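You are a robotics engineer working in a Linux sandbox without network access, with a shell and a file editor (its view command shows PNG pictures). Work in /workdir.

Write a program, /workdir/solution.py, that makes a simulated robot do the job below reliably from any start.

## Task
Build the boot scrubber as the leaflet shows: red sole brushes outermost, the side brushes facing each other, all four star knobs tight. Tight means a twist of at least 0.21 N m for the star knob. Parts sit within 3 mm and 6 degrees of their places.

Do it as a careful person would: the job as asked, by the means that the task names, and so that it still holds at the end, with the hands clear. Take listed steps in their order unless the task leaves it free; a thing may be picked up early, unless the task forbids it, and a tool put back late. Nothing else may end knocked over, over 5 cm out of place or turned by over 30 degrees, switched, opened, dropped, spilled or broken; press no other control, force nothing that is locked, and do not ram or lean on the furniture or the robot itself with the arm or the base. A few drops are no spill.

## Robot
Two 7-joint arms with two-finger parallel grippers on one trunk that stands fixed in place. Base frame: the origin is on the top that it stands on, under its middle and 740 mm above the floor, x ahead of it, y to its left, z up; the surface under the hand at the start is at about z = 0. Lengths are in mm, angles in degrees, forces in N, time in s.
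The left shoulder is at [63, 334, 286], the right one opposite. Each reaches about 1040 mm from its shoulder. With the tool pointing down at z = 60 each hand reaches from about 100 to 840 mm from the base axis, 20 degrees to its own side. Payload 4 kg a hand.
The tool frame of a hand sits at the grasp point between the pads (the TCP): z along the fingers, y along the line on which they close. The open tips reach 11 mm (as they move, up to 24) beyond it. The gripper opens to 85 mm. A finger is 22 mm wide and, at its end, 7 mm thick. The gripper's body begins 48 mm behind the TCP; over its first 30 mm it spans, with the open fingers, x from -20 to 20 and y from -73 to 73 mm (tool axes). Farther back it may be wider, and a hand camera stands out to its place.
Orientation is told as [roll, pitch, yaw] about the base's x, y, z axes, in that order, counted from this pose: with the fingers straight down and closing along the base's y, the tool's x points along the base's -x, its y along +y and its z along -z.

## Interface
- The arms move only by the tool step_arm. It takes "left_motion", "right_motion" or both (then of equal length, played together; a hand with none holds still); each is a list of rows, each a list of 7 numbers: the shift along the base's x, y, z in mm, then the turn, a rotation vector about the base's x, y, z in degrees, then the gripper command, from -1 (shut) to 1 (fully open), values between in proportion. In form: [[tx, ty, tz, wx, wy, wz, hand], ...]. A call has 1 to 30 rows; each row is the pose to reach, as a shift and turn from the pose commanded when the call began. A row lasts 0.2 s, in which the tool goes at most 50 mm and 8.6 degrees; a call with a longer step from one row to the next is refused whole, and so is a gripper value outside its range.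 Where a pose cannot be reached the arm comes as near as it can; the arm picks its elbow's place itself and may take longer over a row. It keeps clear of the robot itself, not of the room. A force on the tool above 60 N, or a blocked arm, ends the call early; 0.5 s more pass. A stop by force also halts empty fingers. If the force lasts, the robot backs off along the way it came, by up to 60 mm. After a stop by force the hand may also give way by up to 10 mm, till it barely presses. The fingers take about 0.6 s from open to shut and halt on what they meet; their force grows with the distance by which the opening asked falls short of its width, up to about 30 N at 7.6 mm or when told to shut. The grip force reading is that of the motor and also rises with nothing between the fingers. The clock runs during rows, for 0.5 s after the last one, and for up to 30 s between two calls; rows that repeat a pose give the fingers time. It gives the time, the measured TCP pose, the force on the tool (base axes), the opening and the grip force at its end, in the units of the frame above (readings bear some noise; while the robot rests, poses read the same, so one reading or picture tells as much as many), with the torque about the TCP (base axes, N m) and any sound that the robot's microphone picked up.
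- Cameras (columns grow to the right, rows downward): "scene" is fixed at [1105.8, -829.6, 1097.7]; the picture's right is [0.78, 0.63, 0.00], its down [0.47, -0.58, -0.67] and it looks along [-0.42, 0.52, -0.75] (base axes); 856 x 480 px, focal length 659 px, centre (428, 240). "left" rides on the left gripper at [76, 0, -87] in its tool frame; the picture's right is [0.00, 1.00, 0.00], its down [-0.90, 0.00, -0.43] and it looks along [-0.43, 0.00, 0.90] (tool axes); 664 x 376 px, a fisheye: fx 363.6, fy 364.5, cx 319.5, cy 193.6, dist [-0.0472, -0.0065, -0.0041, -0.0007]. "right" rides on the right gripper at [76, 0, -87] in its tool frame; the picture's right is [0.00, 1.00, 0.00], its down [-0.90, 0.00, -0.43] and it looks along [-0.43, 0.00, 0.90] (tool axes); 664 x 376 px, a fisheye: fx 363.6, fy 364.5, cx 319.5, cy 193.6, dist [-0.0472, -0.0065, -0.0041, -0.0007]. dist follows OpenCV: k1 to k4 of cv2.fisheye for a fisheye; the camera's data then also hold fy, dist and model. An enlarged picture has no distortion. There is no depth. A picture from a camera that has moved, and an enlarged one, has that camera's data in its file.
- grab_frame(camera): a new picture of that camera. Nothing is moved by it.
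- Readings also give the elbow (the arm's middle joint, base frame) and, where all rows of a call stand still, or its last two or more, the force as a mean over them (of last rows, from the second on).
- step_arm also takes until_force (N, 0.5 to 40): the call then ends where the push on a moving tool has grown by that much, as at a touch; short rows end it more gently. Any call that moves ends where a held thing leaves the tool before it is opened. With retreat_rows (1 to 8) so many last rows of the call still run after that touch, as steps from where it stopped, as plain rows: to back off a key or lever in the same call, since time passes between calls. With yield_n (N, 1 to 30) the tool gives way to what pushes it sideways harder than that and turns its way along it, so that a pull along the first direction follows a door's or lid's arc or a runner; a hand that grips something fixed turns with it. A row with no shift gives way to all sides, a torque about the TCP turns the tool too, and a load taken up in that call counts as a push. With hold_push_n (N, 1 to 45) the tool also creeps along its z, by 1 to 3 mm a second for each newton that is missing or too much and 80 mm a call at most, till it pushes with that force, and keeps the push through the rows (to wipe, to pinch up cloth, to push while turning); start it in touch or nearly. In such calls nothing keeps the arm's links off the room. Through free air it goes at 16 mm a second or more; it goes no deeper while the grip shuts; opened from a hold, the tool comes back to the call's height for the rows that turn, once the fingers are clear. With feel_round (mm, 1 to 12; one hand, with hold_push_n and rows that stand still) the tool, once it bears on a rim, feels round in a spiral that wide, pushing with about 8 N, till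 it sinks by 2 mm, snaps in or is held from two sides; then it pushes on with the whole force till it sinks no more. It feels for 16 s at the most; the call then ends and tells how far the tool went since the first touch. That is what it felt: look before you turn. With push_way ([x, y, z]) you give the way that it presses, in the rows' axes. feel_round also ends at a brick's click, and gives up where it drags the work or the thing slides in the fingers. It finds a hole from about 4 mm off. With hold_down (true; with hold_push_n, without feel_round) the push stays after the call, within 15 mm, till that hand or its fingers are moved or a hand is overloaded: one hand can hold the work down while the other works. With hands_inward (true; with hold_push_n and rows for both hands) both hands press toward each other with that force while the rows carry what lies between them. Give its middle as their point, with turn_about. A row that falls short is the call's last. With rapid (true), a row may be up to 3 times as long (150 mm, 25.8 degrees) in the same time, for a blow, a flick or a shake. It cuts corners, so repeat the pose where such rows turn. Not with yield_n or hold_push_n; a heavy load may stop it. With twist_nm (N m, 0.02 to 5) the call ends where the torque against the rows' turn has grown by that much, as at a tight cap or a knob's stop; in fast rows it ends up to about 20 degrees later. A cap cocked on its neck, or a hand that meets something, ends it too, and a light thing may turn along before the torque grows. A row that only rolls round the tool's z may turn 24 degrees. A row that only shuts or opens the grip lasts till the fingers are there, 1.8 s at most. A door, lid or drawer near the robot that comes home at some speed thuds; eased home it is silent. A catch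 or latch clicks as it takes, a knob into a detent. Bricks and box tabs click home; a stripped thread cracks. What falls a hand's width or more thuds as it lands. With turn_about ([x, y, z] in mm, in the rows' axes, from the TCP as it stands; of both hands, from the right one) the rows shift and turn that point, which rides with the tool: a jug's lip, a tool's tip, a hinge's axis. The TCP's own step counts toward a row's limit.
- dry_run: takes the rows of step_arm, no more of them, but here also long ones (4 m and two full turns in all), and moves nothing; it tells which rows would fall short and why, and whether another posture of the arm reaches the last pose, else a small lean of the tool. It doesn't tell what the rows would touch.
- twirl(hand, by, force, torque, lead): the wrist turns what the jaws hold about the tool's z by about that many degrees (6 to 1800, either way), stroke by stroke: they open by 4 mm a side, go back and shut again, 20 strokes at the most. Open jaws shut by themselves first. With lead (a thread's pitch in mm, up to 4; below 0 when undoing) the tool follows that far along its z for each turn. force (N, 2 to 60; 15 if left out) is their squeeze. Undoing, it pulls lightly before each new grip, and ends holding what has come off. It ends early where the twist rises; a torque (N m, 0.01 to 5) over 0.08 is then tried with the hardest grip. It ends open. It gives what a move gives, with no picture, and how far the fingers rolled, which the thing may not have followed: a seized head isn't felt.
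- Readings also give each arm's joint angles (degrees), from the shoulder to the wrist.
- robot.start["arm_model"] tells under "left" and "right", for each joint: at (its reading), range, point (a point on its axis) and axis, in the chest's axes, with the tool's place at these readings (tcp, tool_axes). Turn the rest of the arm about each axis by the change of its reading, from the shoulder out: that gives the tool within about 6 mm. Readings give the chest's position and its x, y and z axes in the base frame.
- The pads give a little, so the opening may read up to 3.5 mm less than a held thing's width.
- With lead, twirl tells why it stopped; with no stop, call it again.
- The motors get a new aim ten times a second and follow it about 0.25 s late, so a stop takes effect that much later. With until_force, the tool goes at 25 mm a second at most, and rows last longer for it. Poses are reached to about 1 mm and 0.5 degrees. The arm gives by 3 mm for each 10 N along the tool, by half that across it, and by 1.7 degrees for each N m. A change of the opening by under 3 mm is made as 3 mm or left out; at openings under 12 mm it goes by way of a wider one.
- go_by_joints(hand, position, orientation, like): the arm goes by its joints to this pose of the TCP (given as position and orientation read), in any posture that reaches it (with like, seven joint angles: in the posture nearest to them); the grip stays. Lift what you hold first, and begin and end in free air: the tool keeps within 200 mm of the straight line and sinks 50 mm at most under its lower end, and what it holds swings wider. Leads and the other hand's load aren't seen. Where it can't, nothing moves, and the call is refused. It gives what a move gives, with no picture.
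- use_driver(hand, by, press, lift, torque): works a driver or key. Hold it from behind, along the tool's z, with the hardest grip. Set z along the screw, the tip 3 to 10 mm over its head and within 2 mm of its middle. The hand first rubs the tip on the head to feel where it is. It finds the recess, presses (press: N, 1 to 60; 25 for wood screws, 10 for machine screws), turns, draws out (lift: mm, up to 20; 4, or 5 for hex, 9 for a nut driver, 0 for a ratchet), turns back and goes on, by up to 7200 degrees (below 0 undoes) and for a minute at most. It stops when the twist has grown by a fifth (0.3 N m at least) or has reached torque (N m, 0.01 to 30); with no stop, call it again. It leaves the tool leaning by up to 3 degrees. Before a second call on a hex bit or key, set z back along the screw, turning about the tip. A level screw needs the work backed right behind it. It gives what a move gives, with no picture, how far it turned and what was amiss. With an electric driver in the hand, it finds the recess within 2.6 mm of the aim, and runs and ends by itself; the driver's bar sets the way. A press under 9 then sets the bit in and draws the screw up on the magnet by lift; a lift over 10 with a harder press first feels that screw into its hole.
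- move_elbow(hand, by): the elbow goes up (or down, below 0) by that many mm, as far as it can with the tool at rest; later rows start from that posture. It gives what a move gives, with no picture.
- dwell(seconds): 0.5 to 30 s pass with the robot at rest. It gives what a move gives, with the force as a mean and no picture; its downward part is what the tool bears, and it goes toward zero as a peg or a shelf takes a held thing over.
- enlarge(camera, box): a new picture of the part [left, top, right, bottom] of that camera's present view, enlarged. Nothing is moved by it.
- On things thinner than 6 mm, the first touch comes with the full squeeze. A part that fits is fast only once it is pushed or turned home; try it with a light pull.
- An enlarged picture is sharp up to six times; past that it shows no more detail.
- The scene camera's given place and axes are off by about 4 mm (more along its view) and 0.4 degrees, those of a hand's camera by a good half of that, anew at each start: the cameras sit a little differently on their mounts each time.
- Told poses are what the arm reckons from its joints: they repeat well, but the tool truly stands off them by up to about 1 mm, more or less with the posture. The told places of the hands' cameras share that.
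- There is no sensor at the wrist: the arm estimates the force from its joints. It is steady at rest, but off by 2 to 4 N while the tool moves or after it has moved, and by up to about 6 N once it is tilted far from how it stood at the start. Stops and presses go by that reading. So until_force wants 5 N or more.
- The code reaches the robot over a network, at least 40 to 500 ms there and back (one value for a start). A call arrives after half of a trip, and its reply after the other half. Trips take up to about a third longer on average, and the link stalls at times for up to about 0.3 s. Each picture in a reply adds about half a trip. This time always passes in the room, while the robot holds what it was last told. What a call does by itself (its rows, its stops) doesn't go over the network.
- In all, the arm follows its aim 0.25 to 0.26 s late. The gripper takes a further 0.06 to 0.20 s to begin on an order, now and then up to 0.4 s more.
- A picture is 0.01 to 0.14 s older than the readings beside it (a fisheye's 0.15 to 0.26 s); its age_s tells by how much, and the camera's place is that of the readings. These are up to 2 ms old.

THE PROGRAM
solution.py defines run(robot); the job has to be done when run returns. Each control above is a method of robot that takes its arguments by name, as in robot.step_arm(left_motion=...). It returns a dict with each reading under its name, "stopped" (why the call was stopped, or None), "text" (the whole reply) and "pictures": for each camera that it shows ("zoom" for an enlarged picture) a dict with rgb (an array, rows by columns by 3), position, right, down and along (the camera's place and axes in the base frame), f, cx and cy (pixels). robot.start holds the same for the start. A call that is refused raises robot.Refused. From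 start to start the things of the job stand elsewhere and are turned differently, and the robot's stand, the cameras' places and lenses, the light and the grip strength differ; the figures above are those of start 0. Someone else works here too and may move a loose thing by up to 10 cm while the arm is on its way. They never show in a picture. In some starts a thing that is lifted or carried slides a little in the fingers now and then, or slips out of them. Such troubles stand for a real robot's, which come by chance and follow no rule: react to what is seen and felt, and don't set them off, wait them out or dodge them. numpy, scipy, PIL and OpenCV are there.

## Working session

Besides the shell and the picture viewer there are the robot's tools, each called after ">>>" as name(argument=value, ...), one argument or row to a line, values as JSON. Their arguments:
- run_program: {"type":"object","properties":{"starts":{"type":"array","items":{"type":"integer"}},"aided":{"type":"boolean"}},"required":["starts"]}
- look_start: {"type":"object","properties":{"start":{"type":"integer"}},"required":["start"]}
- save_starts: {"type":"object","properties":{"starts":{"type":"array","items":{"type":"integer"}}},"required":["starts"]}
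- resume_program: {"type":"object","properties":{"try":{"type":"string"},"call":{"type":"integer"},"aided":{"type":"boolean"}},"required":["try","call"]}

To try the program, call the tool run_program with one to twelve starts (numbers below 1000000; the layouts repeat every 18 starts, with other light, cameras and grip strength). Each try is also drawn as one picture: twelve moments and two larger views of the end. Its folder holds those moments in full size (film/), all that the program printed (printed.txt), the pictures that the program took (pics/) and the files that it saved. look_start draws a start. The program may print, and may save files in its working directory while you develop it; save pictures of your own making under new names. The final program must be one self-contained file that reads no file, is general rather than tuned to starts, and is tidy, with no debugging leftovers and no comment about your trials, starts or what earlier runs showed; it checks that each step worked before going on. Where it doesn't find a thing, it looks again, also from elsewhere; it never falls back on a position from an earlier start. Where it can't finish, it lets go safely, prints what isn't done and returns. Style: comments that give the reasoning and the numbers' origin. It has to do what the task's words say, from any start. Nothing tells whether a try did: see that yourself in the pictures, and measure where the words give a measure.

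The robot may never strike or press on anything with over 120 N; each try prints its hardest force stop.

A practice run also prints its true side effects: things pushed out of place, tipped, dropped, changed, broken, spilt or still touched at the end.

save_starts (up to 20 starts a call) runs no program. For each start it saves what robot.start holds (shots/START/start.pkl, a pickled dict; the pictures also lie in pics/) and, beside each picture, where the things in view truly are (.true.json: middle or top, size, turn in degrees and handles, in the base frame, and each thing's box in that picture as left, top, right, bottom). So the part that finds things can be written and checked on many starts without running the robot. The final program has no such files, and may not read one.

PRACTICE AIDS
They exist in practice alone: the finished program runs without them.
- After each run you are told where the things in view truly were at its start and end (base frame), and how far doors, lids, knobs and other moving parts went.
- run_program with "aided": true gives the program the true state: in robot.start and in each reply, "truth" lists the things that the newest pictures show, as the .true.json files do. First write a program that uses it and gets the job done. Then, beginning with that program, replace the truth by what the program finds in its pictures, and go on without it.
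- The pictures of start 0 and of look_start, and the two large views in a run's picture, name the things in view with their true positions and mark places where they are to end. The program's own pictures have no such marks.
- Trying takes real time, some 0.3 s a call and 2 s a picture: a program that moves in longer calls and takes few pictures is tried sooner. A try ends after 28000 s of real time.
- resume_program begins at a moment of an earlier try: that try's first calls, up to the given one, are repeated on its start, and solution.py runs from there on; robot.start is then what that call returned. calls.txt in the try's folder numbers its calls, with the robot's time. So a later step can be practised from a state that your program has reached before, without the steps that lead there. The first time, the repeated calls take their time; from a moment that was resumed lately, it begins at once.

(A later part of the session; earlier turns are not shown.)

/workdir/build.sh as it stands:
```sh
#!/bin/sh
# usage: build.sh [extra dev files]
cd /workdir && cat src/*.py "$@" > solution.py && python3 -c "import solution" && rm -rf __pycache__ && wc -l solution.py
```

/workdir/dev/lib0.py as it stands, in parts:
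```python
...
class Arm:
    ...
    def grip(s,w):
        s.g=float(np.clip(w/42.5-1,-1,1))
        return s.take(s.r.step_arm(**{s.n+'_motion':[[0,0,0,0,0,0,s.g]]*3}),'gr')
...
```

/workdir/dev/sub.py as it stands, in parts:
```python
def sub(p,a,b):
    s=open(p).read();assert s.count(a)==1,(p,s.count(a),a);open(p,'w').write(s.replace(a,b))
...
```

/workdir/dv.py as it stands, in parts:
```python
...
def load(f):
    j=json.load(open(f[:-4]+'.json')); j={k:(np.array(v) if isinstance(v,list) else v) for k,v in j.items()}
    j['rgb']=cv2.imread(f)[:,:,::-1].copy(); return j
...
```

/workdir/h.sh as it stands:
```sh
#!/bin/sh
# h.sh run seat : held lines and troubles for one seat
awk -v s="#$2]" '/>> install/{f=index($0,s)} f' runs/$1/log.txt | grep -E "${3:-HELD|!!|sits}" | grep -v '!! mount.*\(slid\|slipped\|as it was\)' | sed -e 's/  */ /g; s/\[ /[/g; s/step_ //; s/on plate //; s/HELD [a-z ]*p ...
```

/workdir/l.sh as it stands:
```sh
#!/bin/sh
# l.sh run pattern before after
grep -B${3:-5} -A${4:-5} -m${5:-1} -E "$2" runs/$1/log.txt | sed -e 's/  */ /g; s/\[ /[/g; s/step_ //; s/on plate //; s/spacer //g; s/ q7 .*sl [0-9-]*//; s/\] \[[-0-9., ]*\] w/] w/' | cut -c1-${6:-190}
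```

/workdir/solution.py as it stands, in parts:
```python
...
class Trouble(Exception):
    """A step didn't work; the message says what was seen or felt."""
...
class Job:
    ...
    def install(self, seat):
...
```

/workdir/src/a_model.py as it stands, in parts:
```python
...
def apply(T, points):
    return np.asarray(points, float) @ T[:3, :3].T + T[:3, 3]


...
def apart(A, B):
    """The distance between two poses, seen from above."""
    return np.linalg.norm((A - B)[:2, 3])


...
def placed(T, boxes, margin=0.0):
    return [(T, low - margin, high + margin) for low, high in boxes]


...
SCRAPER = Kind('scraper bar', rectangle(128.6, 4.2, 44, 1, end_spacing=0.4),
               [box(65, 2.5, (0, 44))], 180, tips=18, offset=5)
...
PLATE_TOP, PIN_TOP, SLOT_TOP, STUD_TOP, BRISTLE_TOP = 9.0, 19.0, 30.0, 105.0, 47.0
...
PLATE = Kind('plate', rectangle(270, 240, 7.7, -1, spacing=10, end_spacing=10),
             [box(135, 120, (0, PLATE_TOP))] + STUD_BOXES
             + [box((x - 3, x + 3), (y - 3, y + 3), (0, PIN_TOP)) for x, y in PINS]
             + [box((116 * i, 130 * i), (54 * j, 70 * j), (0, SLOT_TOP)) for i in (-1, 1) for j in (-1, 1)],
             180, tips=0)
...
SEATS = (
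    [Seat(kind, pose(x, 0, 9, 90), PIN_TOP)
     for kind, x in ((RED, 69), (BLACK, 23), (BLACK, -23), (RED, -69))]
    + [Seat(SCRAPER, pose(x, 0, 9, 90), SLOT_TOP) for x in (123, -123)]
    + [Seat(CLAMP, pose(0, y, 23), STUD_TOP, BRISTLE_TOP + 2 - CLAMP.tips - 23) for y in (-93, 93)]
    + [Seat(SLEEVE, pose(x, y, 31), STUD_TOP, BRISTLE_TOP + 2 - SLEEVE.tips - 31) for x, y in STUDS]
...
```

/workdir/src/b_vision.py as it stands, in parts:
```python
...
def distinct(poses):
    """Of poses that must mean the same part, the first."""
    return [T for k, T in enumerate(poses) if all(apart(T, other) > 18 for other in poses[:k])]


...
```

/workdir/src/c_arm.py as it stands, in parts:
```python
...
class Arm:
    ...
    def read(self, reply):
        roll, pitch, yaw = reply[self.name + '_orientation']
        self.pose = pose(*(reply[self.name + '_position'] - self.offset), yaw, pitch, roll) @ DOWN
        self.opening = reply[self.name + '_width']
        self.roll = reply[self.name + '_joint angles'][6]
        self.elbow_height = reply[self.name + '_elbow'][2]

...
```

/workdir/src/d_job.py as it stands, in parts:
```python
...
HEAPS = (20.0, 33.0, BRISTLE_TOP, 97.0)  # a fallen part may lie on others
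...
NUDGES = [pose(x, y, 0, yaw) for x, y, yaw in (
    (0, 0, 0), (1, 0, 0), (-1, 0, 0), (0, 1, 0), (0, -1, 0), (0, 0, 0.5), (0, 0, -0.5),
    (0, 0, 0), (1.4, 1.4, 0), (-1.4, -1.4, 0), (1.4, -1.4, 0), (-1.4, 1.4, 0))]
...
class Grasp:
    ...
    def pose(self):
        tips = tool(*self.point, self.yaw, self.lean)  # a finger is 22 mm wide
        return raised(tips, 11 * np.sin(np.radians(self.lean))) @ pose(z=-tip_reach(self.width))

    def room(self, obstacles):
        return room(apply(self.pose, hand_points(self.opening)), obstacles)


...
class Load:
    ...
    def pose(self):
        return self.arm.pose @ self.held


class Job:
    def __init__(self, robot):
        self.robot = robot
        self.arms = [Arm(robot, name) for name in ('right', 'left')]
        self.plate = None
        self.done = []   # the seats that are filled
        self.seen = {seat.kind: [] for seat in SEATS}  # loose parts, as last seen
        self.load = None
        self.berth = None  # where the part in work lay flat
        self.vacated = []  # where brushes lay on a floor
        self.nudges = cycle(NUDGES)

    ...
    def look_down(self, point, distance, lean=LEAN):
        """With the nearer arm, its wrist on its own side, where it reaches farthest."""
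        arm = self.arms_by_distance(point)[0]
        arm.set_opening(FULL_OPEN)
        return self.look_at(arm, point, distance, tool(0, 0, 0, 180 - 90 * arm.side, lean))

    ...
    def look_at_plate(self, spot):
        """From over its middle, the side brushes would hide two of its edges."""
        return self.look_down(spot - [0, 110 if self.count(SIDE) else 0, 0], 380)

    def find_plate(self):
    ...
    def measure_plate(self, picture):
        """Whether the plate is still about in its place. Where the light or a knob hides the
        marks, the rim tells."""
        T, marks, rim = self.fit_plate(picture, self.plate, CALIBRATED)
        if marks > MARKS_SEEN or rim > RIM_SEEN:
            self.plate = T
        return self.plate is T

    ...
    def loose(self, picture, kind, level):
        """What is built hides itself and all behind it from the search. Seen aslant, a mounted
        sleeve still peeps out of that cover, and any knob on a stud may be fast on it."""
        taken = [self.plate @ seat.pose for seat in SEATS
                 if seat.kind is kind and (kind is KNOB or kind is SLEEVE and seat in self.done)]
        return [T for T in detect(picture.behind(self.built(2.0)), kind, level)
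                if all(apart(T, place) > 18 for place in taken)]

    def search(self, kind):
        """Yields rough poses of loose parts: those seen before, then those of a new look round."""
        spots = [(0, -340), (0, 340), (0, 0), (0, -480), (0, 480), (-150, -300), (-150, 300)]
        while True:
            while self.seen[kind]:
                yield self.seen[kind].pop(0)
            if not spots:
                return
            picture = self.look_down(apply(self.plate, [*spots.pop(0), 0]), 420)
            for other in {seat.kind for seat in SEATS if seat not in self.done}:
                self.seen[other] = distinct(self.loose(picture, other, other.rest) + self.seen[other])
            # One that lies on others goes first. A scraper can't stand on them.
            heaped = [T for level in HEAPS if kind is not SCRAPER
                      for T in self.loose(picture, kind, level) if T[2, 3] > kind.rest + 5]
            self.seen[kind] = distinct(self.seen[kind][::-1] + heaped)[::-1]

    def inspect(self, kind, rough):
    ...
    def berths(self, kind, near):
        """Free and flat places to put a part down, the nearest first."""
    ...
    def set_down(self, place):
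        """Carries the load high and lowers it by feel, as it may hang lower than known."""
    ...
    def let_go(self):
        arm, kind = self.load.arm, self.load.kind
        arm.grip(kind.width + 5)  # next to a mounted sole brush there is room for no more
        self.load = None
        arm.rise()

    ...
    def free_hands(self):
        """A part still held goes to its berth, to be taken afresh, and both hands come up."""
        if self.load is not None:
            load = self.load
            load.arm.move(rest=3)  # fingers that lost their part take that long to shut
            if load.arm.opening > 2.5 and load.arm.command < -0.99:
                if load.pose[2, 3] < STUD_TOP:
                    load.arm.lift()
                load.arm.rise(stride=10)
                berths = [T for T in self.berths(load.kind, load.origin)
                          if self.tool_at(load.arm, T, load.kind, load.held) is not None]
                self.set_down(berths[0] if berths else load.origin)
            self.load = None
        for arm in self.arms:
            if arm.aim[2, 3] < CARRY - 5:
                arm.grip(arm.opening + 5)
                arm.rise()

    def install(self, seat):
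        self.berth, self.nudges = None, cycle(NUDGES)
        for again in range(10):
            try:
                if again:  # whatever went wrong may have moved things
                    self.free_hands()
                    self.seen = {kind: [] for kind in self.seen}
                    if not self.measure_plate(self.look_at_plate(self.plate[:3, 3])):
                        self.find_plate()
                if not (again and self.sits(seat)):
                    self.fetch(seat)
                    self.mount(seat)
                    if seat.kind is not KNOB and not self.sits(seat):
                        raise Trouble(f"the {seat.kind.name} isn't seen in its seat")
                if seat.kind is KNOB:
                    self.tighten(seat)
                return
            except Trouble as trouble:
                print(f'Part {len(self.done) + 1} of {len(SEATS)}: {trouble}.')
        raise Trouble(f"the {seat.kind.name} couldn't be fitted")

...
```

```bash
cd /workdir && ./h.sh 025_start83 4; ./h.sh 025_start83 5 | head -20; echo; cat runs/025_start91/printed.txt;  ./h.sh 025_start91 4;  ./h.sh 025_start91 5 | head -20
```

```text
 241 [0 -0.3 0 0 0 0.3] <-0.2 4.9 144.6 r-0.1 p0 y90.4> q [0.97 0.45] w 4.9
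 244 [0 -0.2 0 0 0 0.2] <122.3 0.4 48.2 r-0.1 p0.1 y89.9> q [0.94 0.45] w 4.9
 247 [0 -0.2 0 0 0 0.2] <122.9 0.7 22.9 r0.1 p-0.3 y89.9> q [0.94 0.45] w 4.9
 249 [0 -0.2 0 0 0 0.2] <123.5 0.2 9.2 r0.0 p0 y89.9> q [0.94 0.45] w 4.9
 sits [scraper bar#4] -> True pic258 [[1.01 0.17 -0.66 0 0 -0.08] 1.00]
 !! watch the scraper bar isn't to be seen as it was taken
 276 [0 0 0 0 0 0.] <-1.1 4.5 144.4 r0 p0.1 y89.9> q [0 0.45] w 4.9
 sits [scraper bar#5] -> False pic296 [[-1.19 4.2 -0.63 0 0 -0.21] 0.23]
 317 [0 -0.4 0 0 0 0.1] <-1.5 2.4 145.6 r0.1 p0.0 y90.0> q [0.97 0.45] w 4.9
 320 [0.2 -0.4 0 0 0 0.1] <-122.8 0.2 48.3 r0.1 p0 y90.1> q [1. 0.45] w 4.9
 323 [0.2 -0.4 0 0 0 0.1] <-122.9 0.8 22.5 r0.1 p0 y90.0> q [1. 0.45] w 4.9
 325 [0.2 -0.4 0 0 0 0.1] <-123.1 0 9.8 r0.1 p0 y90.0> q [1. 0.45] w 4.9
 sits [scraper bar#5] -> True pic334 [[0.83 0.76 -0.19 0 0 -0.18] 1.00]

Part 6 of 18: the scraper bar isn't to be seen as it was taken.
The boot scrubber is built.
done 18 calls 797 clock 1802.2 real 2828 cpu 67
 185 [-0.1 -0.3 0 0 0 0.3] <1.0 3.9 145.0 r-0.1 p0.1 y90.4> q [0.97 0.45] w 4.8
 188 [0.1 -0.2 0 0 0 0.2] <122.8 0.3 48.0 r-0.1 p0.0 y90.1> q [0.97 0.45] w 4.8
 191 [0 -0.2 0 0 0 0.2] <122.9 0 23.0 r-0.1 p0.0 y90.0> q [0.94 0.45] w 4.8
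 193 [0 -0.2 0 0 0 0.2] <123.3 0.4 9.4 r-0.1 p0.0 y90.0> q [0.94 0.45] w 4.8
 sits [scraper bar#4] -> True pic198 [[0.5 -0.4 0.14 0 0 0.05] 1.00]
 !! watch the scraper bar isn't to be seen as it was taken
 212 [0 0 0 0 0 0.] <-0.7 4.9 144.3 r0.1 p-0.2 y89.9> q [0 0.45] w 4.8
 sits [scraper bar#5] -> False pic228 [[-2.41 -0.78 1.25 0 0 0.12] 0.14]
 245 [0 -0.1 0 0 0 0.2] <0.4 4.2 144.3 r-0.1 p0.1 y90.1> q [0.97 0.45] w 4.8
 248 [0.1 -0.1 0 0 0 0.1] <-123.2 -0.4 47.9 r-0.1 p0.1 y90.1> q [1. 0.45] w 4.8
 251 [0.1 -0.1 0 0 0 0.1] <-123.0 0.7 22.8 r-0.1 p0.1 y90.0> q [1. 0.45] w 4.8
 253 [0 -0.1 0 0 0 0.1] <-122.9 0.5 9.1 r-0.1 p0.0 y90.1> q [1. 0.45] w 4.8
 sits [scraper bar#5] -> True pic258 [[0.73 -0.15 0.09 0 0 0 ] 1.00]
```

```bash
cd /workdir && for d in runs/01[2-9]_* runs/02*; do [ -f $d/log.txt ] || continue; awk -v d=$(basename $d) '/>> install/{s=$3" "$4" "$5} /   take /{t=$0; sub(/.*G\(. \[ */,"",t); sub(/\].*/,"",t); tt=last} /step_/{last=$5} /left the tool/ && /step_/{print d, s, "call",$1, "dt", $5-tt, $6,$7,$8, "from", t}' $d/log.txt; done | cut -c1-150
```

```text
012_start7 [side brush#12] call call 326 dt 1.5 <490.9 282.3 163.4 from    take [left side brush <506.8 279.4 4.7 r0.0 p-0.0 y91.3> <489.5 293.4 34.5 
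013_start2  call 92 dt 1.4 <657.3 278.9 147.1 from    take [left clamp bar <657.4 284.0 13.3 r-0.0 p-0.0 y93.1> <657.7 278.2 35.5 r0.0 p25.5 y93.1>
013_start2  call 102 dt 1.6 <582.6 265.3 154.0 from    take [left side brush <598.6 280.6 4.9 r0.0 p-0.0 y93.2> <582.4 265.4 34.7 r-0.0 p25.5 y93.2>
015_start17 [clamp bar#7] call call 194 dt 1.6 <657.0 240.5 164.5 from 665.6 255.2   9. 
016_start18 [star knob#17] call call 574 dt 1.5 <442.6 -127.6 174.8 from 439.9 -161.1  101. 
016_start18 [star knob#17] call call 650 dt 2.3 <448.4 -13.9 194.6 from 438.5 -167.   101. 
016_start18 [star knob#17] call call 711 dt 22.6 <503.1 128.3 204.3 from 486.7 115.2 101. 
016_start20 [red sole brush#3] call 103 dt 1.5 <659.6 -290.9 164.2 from 662.5 -297.6    7.5
016_start20 [scraper bar#4] call call 461 dt 1 <490.6 -307.5 132.6 from 491.2 -298.    66.7
016_start25 [side brush#12] call call 853 dt 1.8 <493.6 228.4 168.4 from 487.9 299.9  14. 
016_start25 [star knob#17] call call 1233 dt 1.7 <317.4 84.4 195.4 from 425.   92.2 101. 
016_start25 [star knob#17] call call 1270 dt 7.9 <323.6 -79.9 200.7 from 365.1 -80.7 101. 
016_start27 [star knob#17] call call 561 dt 108.9 <365.9 86.0 163.6 from 377.6 422.    9. 
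017_start25 [black sole brush#2] call 90 dt 1.3 <618.7 -276.5 162.3 from 622.  -274.6    7.5
018_start42 [clamp bar#7] call call 203 dt 46 <614.3 257.9 54.9 from 560.1 249.    9. 
018_start44 [clamp bar#7] call call 243 dt 58.1 <609.4 252.8 55.2 from 554.7 242.7   9. 
019_start51 [scraper bar#5] call call 153 dt 1.3 <422.5 -283.3 161.6 from 420.8 -274.8   23. 
024_start46 [clamp bar#7] call call 288 dt 1.4 <625.6 257.2 159.9 from 625.7 247.7   9. 
024_start74 [side brush#13] call call 506 dt 1.6 <490.1 244.3 164.1 from 482.3 252.9  14. 
025_start76 [clamp bar#6] call call 253 dt 72 <562.8 268.3 55.0 from 329.9 -284.6   23. 
025_start82 [clamp bar#6] call call 246 dt 75.8 <626.7 258.1 54.9 from 377.5 -290.5   23. 
025_start84 [red sole brush#3] call 157 dt 1.5 <489.0 -241.3 167.4 from 482.7 -278.5    7.5
025_start86 [red sole brush#0] call 93 dt 3.8 <503.4 48.5 188.7 from 504.8 -305.4    7.5
025_start87 [clamp bar#7] call call 288 dt 61.9 <657.8 254.5 55.6 from 603.2 244.9   9. 
025_start88 [clamp bar#7] call call 291 dt 1.6 <607.3 233.3 164.4 from 616.2 246.3   9. 
```

```bash
cd /workdir && cp -r src src_025 && cat dev/sub.py && python3 - <<'EOF'
exec(open('/workdir/dev/sub.py').read())
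sub(D, '''        self.berth = None  # where the part in work lay flat
''', '''        self.berth = None  # where the part in work lay flat
        self.trail = None  # where it last left the fingers
''')
sub(D, '''        spots = [(0, -340), (0, 340), (0, 0), (0, -480), (0, 480), (-150, -300), (-150, 300)]
        while True:
            while self.seen[kind]:
                yield self.seen[kind].pop(0)
            if not spots:
                return
            picture = self.look_down(apply(self.plate, [*spots.pop(0), 0]), 420)
            for other in {seat.kind for seat in SEATS if seat not in self.done}:
                self.seen[other] = distinct(self.loose(picture, other, other.rest) + self.seen[other])
            # One that lies on others goes first. A scraper can't stand on them.
            heaped = [T for level in HEAPS if kind is not SCRAPER
                      for T in self.loose(picture, kind, level) if T[2, 3] > kind.rest + 5]
            self.seen[kind] = distinct(self.seen[kind][::-1] + heaped)[::-1]
''', '''        spots = [self.plate @ pose(x, y) for x, y in (
            (0, -340), (0, 340), (0, 0), (0, -480), (0, 480), (-150, -300), (-150, 300))]
        trail = self.trail  # the part in work goes first: if it fell, it may lie in the way of others
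        if trail is not None:
            spots.insert(0, trail)
        while True:
            while self.seen[kind]:
                yield self.seen[kind].pop(0)
            if not spots:
                return
            picture = self.look_down(spots.pop(0)[:3, 3] * [1, 1, 0], 420)
            for other in {seat.kind for seat in SEATS if seat not in self.done}:
                self.seen[other] = distinct(self.loose(picture, other, other.rest) + self.seen[other])
            heaped = [T for level in HEAPS if kind is not SCRAPER  # it can't stand on other parts
                      for T in self.loose(picture, kind, level) if T[2, 3] > kind.rest + 5]
            self.seen[kind] = distinct(self.seen[kind] + heaped)
            if trail is not None:
                self.seen[kind].sort(key=lambda T: apart(T, trail))
''')
sub(D, '''        arm.grip(kind.width + 5)  # next to a mounted sole brush there is room for no more
        self.load = None
''', '''        arm.grip(kind.width + 5)  # next to a mounted sole brush there is room for no more
        self.trail, self.load = self.load.pose, None
''')
sub(D, '''                self.set_down(berths[0] if berths else load.origin)
            self.load = None
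''', '''                self.set_down(berths[0] if berths else load.origin)
            self.trail, self.load = load.pose, None
''')
sub(D, '''        self.berth, self.nudges = None, cycle(NUDGES)
''', '''        self.berth, self.trail, self.nudges = None, None, cycle(NUDGES)
''')
EOF
grep -n "self.trail" src/d_job.py; grep -n "heaped\|HEAPS" src/d_job.py
```

```text
def sub(p,a,b):
    s=open(p).read();assert s.count(a)==1,(p,s.count(a),a);open(p,'w').write(s.replace(a,b))
A,B,C,D=['/workdir/src/%s.py'%n for n in ('a_model','b_vision','c_arm','d_job')]
94:        self.trail = None  # where it last left the fingers
215:        trail = self.trail  # the part in work goes first: if it fell, it may lie in the way of others
423:        self.trail, self.load = self.load.pose, None
569:            self.trail, self.load = load.pose, None
576:        self.berth, self.trail, self.nudges = None, None, cycle(NUDGES)
13:HEAPS = (20.0, 33.0, BRISTLE_TOP, 97.0)  # a fallen part may lie on others
226:            heaped = [T for level in HEAPS if kind is not SCRAPER  # it can't stand on other parts
228:            self.seen[kind] = distinct(self.seen[kind] + heaped)
```

```bash
cd /workdir && cp src_025/d_job.py src/d_job.py && python3 - <<'EOF'
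exec(open('/workdir/dev/sub.py').read())
sub(D, '''    def search(self, kind):
''', '''    def heaped(self, picture, kind):
        """Parts that lie on others. A scraper can't stand there."""
        return [T for level in HEAPS if kind is not SCRAPER
                for T in self.loose(picture, kind, level) if T[2, 3] > kind.rest + 5]

    def strays(self, picture, kind):
        """Parts within half their length of the plate: they have fallen and may block a seat."""
        found = distinct(self.loose(picture, kind, PLATE_TOP) + self.heaped(picture, kind))
        return [T for T in found if room([T[:3, 3]], placed(self.plate, PLATE.boxes)) < kind.high[0]]

    def search(self, kind):
''')
sub(D, '''            # One that lies on others goes first. A scraper can't stand on them.
            heaped = [T for level in HEAPS if kind is not SCRAPER
                      for T in self.loose(picture, kind, level) if T[2, 3] > kind.rest + 5]
            self.seen[kind] = distinct(self.seen[kind][::-1] + heaped)[::-1]
''', '''            # One that lies on others goes first.
            self.seen[kind] = distinct(self.seen[kind][::-1] + self.heaped(picture, kind))[::-1]
''')
sub(D, '''                    self.seen = {kind: [] for kind in self.seen}
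                    if not self.measure_plate(self.look_at_plate(self.plate[:3, 3])):
                        self.find_plate()
''', '''                    self.seen = {kind: [] for kind in self.seen}
                    picture = self.look_at_plate(self.plate[:3, 3])
                    if not self.measure_plate(picture):
                        self.find_plate()
                    self.seen[seat.kind] = self.strays(picture, seat.kind)
''')
EOF
cat dev/off.py; python3 dev/mkresume.py 025_start86 0; sed -n 88,110p runs/025_start86/calls.txt | cut -c1-120
```

```text
import sys,glob,time,json,pickle;sys.path.insert(0,'/workdir')
from dv import load
exec(open('/workdir/src/a_model.py').read()+open('/workdir/src/b_vision.py').read())
np.set_printoptions(precision=2,suppress=True,linewidth=170)
def show(T): return f'({T[0,3]:.1f},{T[1,3]:.1f},{T[2,3]:.1f},y{wrapped(heading(T)):.1f})'
def overlay(p,items,name):
    im=np.ascontiguousarray(p.image.clip(0,255).astype(np.uint8)[:,:,::-1])
    for T,e in items:
        P=apply(T,e[:,:3])
        for uv in p.project(P)[p.shows(P)]: cv2.circle(im,(int(uv[0]*16),int(uv[1]*16)),10,(0,255,0),-1,cv2.LINE_AA,4)
    cv2.imwrite(name,im)
CORR={'3R':[1.69,1.28,2.71,-.05,.18,-.13],'3L':[-1.5,.67,.85,0,-.1,-.11],'0R':[3.01,-1.64,1.09,-.08,-.35,.04],'0L':[.3,0,-.42,-.23,.45,.17],'6R':[-.78,.57,-1.53,.03,.12,-.39],'6L':[-3.13,.53,6.8,0,.17,-.16]}
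def pic(f,corr=np.zeros(6),opening=85):
    s=load(f);h=told_camera(s)@inv(CAMERA)
    return Picture(s,motion(np.array(corr,float)),placed(h,finger_boxes(opening),1.5))
import os
class Run:
    def __init__(s,name):
        s.d=glob.glob(f'/workdir/runs/{name}')[0];s.pics,s.held=pickle.load(open(s.d+'/dbg.pkl','rb'))[:2]
        s.files=sorted(glob.glob(s.d+'/pics/*zoom.png'),key=lambda f:int(os.path.basename(f).split('_')[0]))
        s.files=s.files[len(s.files)-len(s.pics):]
    def i(s,n): return [p[0] for p in s.pics].index(n)
    def file(s,n): return s.files[s.i(n)]
    def pic(s,n):
        _,name,corr,hand,w=s.pics[s.i(n)]
        p=Picture(load(s.file(n)),corr,placed(hand,finger_boxes(w),1.5));p.hand=hand;return p
    def part(s,n):
        h=[h for h in s.held if h[0]==n][0];return {k.name:k for k in (RED,BLACK,SCRAPER,CLAMP,SLEEVE,SIDE,KNOB)}[h[1]],s.pics[s.i(n)][3]@h[2],h[3]
    def show(s,ns,out='/workdir/pics/a.png',cols=3,crop=None,scale=1):
        ims=[]
        for n in ns:
            try:
                k,T,P=s.part(n);overlay(s.pic(n),[(T,k.edges)],'/tmp/o.png');im=cv2.imread('/tmp/o.png')
            except IndexError: im=cv2.imread(s.file(n))
            if crop: im=im[crop[1]:crop[3],crop[0]:crop[2]]
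            im=cv2.resize(im,None,fx=scale,fy=scale,interpolation=cv2.INTER_CUBIC if scale>1 else cv2.INTER_AREA);cv2.putText(im,str(n),(5,22),0,.8,(0,255,255),2);ims.append(im)
        while len(ims)%cols: ims.append(0*ims[0])
        cv2.imwrite(out,np.vstack([np.hstack(ims[j:j+cols]) for j in range(0,len(ims),cols)]))
resume from 65
88 143.1 s step_arm
89 144.5 s step_arm
90 144.6 s enlarge
91 146.1 s step_arm
92 148.8 s step_arm
93 149.9 s step_arm
94 151.1 s step_arm
95 154.7 s step_arm
96 156.0 s step_arm
97 156.8 s step_arm
98 159.6 s step_arm
99 161.0 s step_arm
100 162.2 s step_arm
101 162.2 s enlarge
102 163.8 s step_arm
103 165.0 s step_arm
104 165.0 s enlarge
105 166.5 s step_arm
106 167.6 s step_arm
107 167.7 s enlarge
108 170.7 s step_arm
109 172.0 s step_arm
110 172.8 s step_arm
```

```bash
cd /workdir && cat > dev/x_stray.py <<'EOF'

_once = [1]
_fetch0 = Job.fetch
def _f1(self, seat):
    if _once: _once.pop(); raise Trouble('test: retry')
    return _fetch0(self, seat)
Job.fetch = _f1
def _finish(self):
    self.arms[0].command = -1.0
    for s in SEATS[len(self.done):4]: self.install(s); self.done.append(s)
Job.finish = _finish
EOF
sed -i 's/^_N\[0\]=65/_N[0]=93/' dev/_resume.py; ./build.sh dev/debug.py dev/_resume.py dev/x_stray.py; python3 -c "import ast;ast.parse(open('solution.py').read())"
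```

```text
1469 solution.py
```

>>> resume_program(
  try="025_start86",
  call=93,
)

```text
start 86: the program ran to its end; ended at 368 s after 153 calls; force stops 0; side effects: none; picture: runs/026_start86/film.png
truly, at the start (base frame, mm): scrubber plate middle [504.0, 50.0, 53.0], turned 89.0 degrees; red sole brush middle [555.0, -255.0, 24.0], turned 92.0 degrees; black sole brush middle [613.0, -253.0, 24.0], turned 92.0 degrees; black sole brush middle [439.0, -259.0, 24.0], turned 92.0 degrees; red sole brush middle [497.0, -257.0, 24.0], turned 92.0 degrees; scraper bar middle [383.0, -264.0, 27.0], turned 92.0 degrees; clamp bar middle [612.0, 329.0, 17.0], turned 90.0 degrees; side brush middle [482.0, 329.0, 23.0], turned 90.0 degrees; scraper bar middle [343.0, -266.0, 27.0], turned 92.0 degrees; clamp bar middle [558.0, 329.0, 17.0], turned 90.0 degrees; side brush middle [382.0, 329.0, 23.0], turned 90.0 degrees; spacer sleeve middle [612.0, -403.0, 20.0], turned 92.0 degrees; spacer sleeve middle [542.0, -405.0, 20.0], turned 92.0 degrees; spacer sleeve middle [472.0, -408.0, 20.0], turned 92.0 degrees; spacer sleeve middle [402.0, -411.0, 20.0], turned 92.0 degrees; star knob middle [602.0, 487.0, 14.0], turned 90.0 degrees
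truly, at the end (base frame, mm): scrubber plate middle [504.0, 50.0, 53.0], turned 89.0 degrees; red sole brush middle [436.0, 52.0, 28.0], turned 89.0 degrees; black sole brush middle [482.0, 51.0, 28.0], turned 89.0 degrees; black sole brush middle [527.0, 50.0, 28.0], turned 89.0 degrees; red sole brush middle [574.0, 48.0, 28.0], turned 89.0 degrees; scraper bar middle [383.0, -264.0, 27.0], turned 92.0 degrees; clamp bar middle [612.0, 329.0, 17.0], turned 90.0 degrees; side brush middle [482.0, 329.0, 23.0], turned 90.0 degrees; scraper bar middle [343.0, -266.0, 27.0], turned 92.0 degrees; clamp bar middle [558.0, 329.0, 17.0], turned 90.0 degrees; side brush middle [382.0, 329.0, 23.0], turned 90.0 degrees; spacer sleeve middle [612.0, -403.0, 20.0], turned 92.0 degrees; spacer sleeve middle [542.0, -405.0, 20.0], turned 92.0 degrees; spacer sleeve middle [472.0, -408.0, 20.0], turned 92.0 degrees; spacer sleeve middle [402.0, -411.0, 20.0], turned 92.0 degrees; star knob middle [602.0, 487.0, 14.0], turned 90.0 degrees
Part 1 of 18: test: retry.
The boot scrubber is built.
done 4 calls 246 clock 368.4 real 254 cpu 16
```

```bash
cd /workdir && for r in 025_start76 025_start82 025_start87 018_start42 025_start88; do echo == $r; ./l.sh $r "left the tool.*\]$" 4 0 1 210 | grep -v loose; done; echo; echo normal; ./l.sh 025_start75 "take .clamp" 3 0 2 200
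```

```text
== 025_start76
 247 l t 393.4 <563.6 267.9 161.8 r-0.1 p25.5 y90.2> err [0.7 -0.5 -0.2] F [-0.1, 0.0, 0.3] w 38.1 
 248 l t 395.2 <562.6 267.7 58.4 r0.1 p25.5 y90.7> err [-0.3 -0.7 0.3] F [0.6, -0.7, -0.2] w 38.1 
 250 l t 397.4 <563.1 268.5 34.5 r0.1 p25.5 y90.7> err [0. -0.1 -0.6] F [0.0, -1.2, -0.9] w 38.1 {'until_force': 10} 
 251 l t 398.9 <563.1 268.5 34.7 r0.1 p25.5 y90.7> err [0. -0.1 -0.2] F [-0.1, -1.2, -0.2] w 23.9 
 253 l t 400.7 <562.8 268.3 55.0 r0.1 p25.5 y90.7> err [-0.2 -0.3 0.2] F [0.4, -1.0, -1.0] w 0.0 {'until_force': 15} ['stopped in row 4 (left hand): the held thing left the tool; the commanded pose is now the m
== 025_start82
 240 l t 406.2 <625.8 257.7 162.3 r-0.1 p25.6 y88.5> err [-0.3 -0. 0.3] F [-0.5, 1.6, 1.1] w 38.4 
 241 l t 407.9 <626.5 257.5 57.3 r-0.1 p25.4 y88.4> err [0.4 -0.2 -0.8] F [-0.2, 0.9, 0.2] w 38.4 
 243 l t 410.4 <626.0 257.9 34.8 r-0.1 p25.4 y88.4> err [0. -0.2 -0.4] F [-1.8, -0.3, 2.1] w 38.4 {'until_force': 10} 
 244 l t 411.8 <626.1 258.0 35.1 r-0.2 p25.4 y88.4> err [0.1 -0.1 0. ] F [-1.9, -0.2, 2.5] w 23.9 
 246 l t 413.9 <626.7 258.1 54.9 r-0.2 p25.4 y88.4> err [0.6 0.1 -0.1] F [-0.7, 0.6, 0.0] w 0.0 {'until_force': 15} ['stopped in row 4 (left hand): the held thing left the tool; the commanded pose is now the me
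== 025_start87
 282 l t 400.2 <657.1 254.9 161.7 r-0.4 p25.4 y89.5> err [-0.1 -0.3 -0.3] F [0.3, -0.8, -0.8] w 38.1 
 283 l t 401.8 <657.0 256.0 58.3 r-0.1 p25.4 y90.1> err [-0.2 0.8 0.2] F [-0.3, -0.8, 0.4] w 38.1 
 285 l t 403.7 <657.6 255.0 35.3 r-0.1 p25.4 y90.1> err [0.1 -0.1 0.2] F [-0.5, -0.9, -0.5] w 38.1 {'until_force': 10} 
 286 l t 405.1 <657.7 254.9 35.2 r-0.1 p25.4 y90.1> err [0.2 -0.2 0. ] F [-0.7, -0.7, -0.8] w 24.1 
 288 l t 406.8 <657.8 254.5 55.6 r-0.1 p25.4 y90.1> err [0.2 -0.5 0.4] F [-0.8, -1.5, -1.1] w 0.0 {'until_force': 15} ['stopped in row 4 (left hand): the held thing left the tool; the commanded pose is now the 
== 018_start42
 inspect [clamp bar <614.6 263.4 12.3 r0.0 p0.2 y88.2>] -> <614.4 263.0 13.0 r-0.0 p0.0 y88.2> pic197 
 198 l t 381.6 <614.0 257.6 58.3 r0.2 p25.4 y88.1> err [-0.2 0.4 0.2] F [-0.6, 0.2, 0.0] w 37.7 q7 129 
 200 l t 384.2 <614.2 256.9 34.7 r0.2 p25.4 y88.2> err [-0.1 -0.6 -0.5] F [-0.8, 0.6, 0.2] w 37.7 q7 131 {'until_force': 10} 
 201 l t 385.7 <614.4 256.9 35.0 r0.2 p25.4 y88.1> err [0.1 -0.4 -0. ] F [-0.4, 0.6, 0.5] w 24.0 q7 131 
 203 l t 387.7 <614.3 257.9 54.9 r0.1 p25.4 y88.1> err [-0. 0.7 -0.1] F [-1.8, -0.1, -0.4] w 0.0 q7 129 {'until_force': 15} ['stopped in row 4 (left hand): the held thing left the tool; the commanded pose is no
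== 025_start88
 288 l t 520.5 <616.1 256.4 35.6 r-0.1 p25.5 y90.6> err [-0. -0.4 0.4] F [-0.4, -2.2, 1.3] w 24.1 
 290 l t 522.8 <616.4 256.5 55.5 r-0.2 p25.5 y90.6> err [0.3 -0.2 0.2] F [-1.0, -2.2, 0.4] w 24.1 {'until_force': 15} 
 take [clamp bar <615.9 262.3 13.0 r-0.0 p0.0 y90.8> G(l [616.2 246.3 9. ] y91 l26 w24/38)] -> True pic289 
>> mount [clamp bar#7] call 290
 291 l t 524.4 <607.3 233.3 164.4 r-0.2 p25.5 y98.4> err [66.7 171.2 -16.7] F [0.8, -0.7, 0.7] w 0.0 ['stopped in row 5 (left hand): the held thing left the tool; the commanded pose is now the measured one']

normal
 295 l t 468.8 <670.6 329.4 35.2 r0.3 p25.6 y91.0> err [0.4 -0.5 0.1] F [0.6, -1.2, -2.4] w 37.9 {'until_force': 10} 
 296 l t 470.0 <670.6 329.4 35.4 r0.2 p25.6 y90.9> err [0.3 -0.3 0.3] F [0.8, -1.2, -2.3] w 24.0 
 298 l t 471.6 <670.6 329.7 55.0 r0.2 p25.5 y91.0> err [0.2 0.1 -0.2] F [-0.7, -0.4, -1.0] w 24.0 {'until_force': 15} 
 take [clamp bar <670.4 334.9 13.0 r-0.0 p0.0 y90.9> G(l [670.6 318.9 9. ] y91 l26 w24/38)] -> True pic297 
--
 331 l t 524.0 <616.0 329.4 34.7 r-0.1 p25.6 y90.9> err [-0.1 -0.2 -0.4] F [1.4, -2.6, -0.8] w 38.4 {'until_force': 10} 
 332 l t 525.2 <616.1 329.4 34.9 r-0.1 p25.5 y90.9> err [0. -0.1 -0.1] F [1.6, -2.5, -0.6] w 24.0 
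 334 l t 526.8 <615.6 329.2 54.6 r-0.1 p25.6 y90.9> err [-0.5 -0.2 -0.4] F [-0.5, -0.6, -3.3] w 24.0 {'until_force': 15} 
 take [clamp bar <616.1 334.5 13.0 r-0.0 p0.0 y90.9> G(l [616.4 318.5 9. ] y91 l26 w24/38)] -> True pic333 
```

```bash
cd /workdir && ./build.sh && python3 - <<'EOF'
import ast,re
s=open('/workdir/solution.py').read()
t=ast.parse(s)
print('long',[i+1 for i,l in enumerate(s.split('\n')) if len(l)>110])
names=[n.name for n in ast.walk(t) if isinstance(n,(ast.FunctionDef,ast.ClassDef))]+[x.id for n in t.body if isinstance(n,ast.Assign) for tt in n.targets for x in ast.walk(tt) if isinstance(x,ast.Name)]+[a.asname or a.name for n in t.body if isinstance(n,(ast.Import,ast.ImportFrom)) for a in n.names]
print('unused',[n for n in names if len(re.findall(r'\b'+n+r'\b',s))<2])
print('open(' in s, 'truth' in s)
EOF
md5sum solution.py; cp -r src src_027
```

```text
1346 solution.py
long []
unused ['run', '__post_init__']
False False
eb3d7ad21df3955d7c1233aaa8c85b27  solution.py
```

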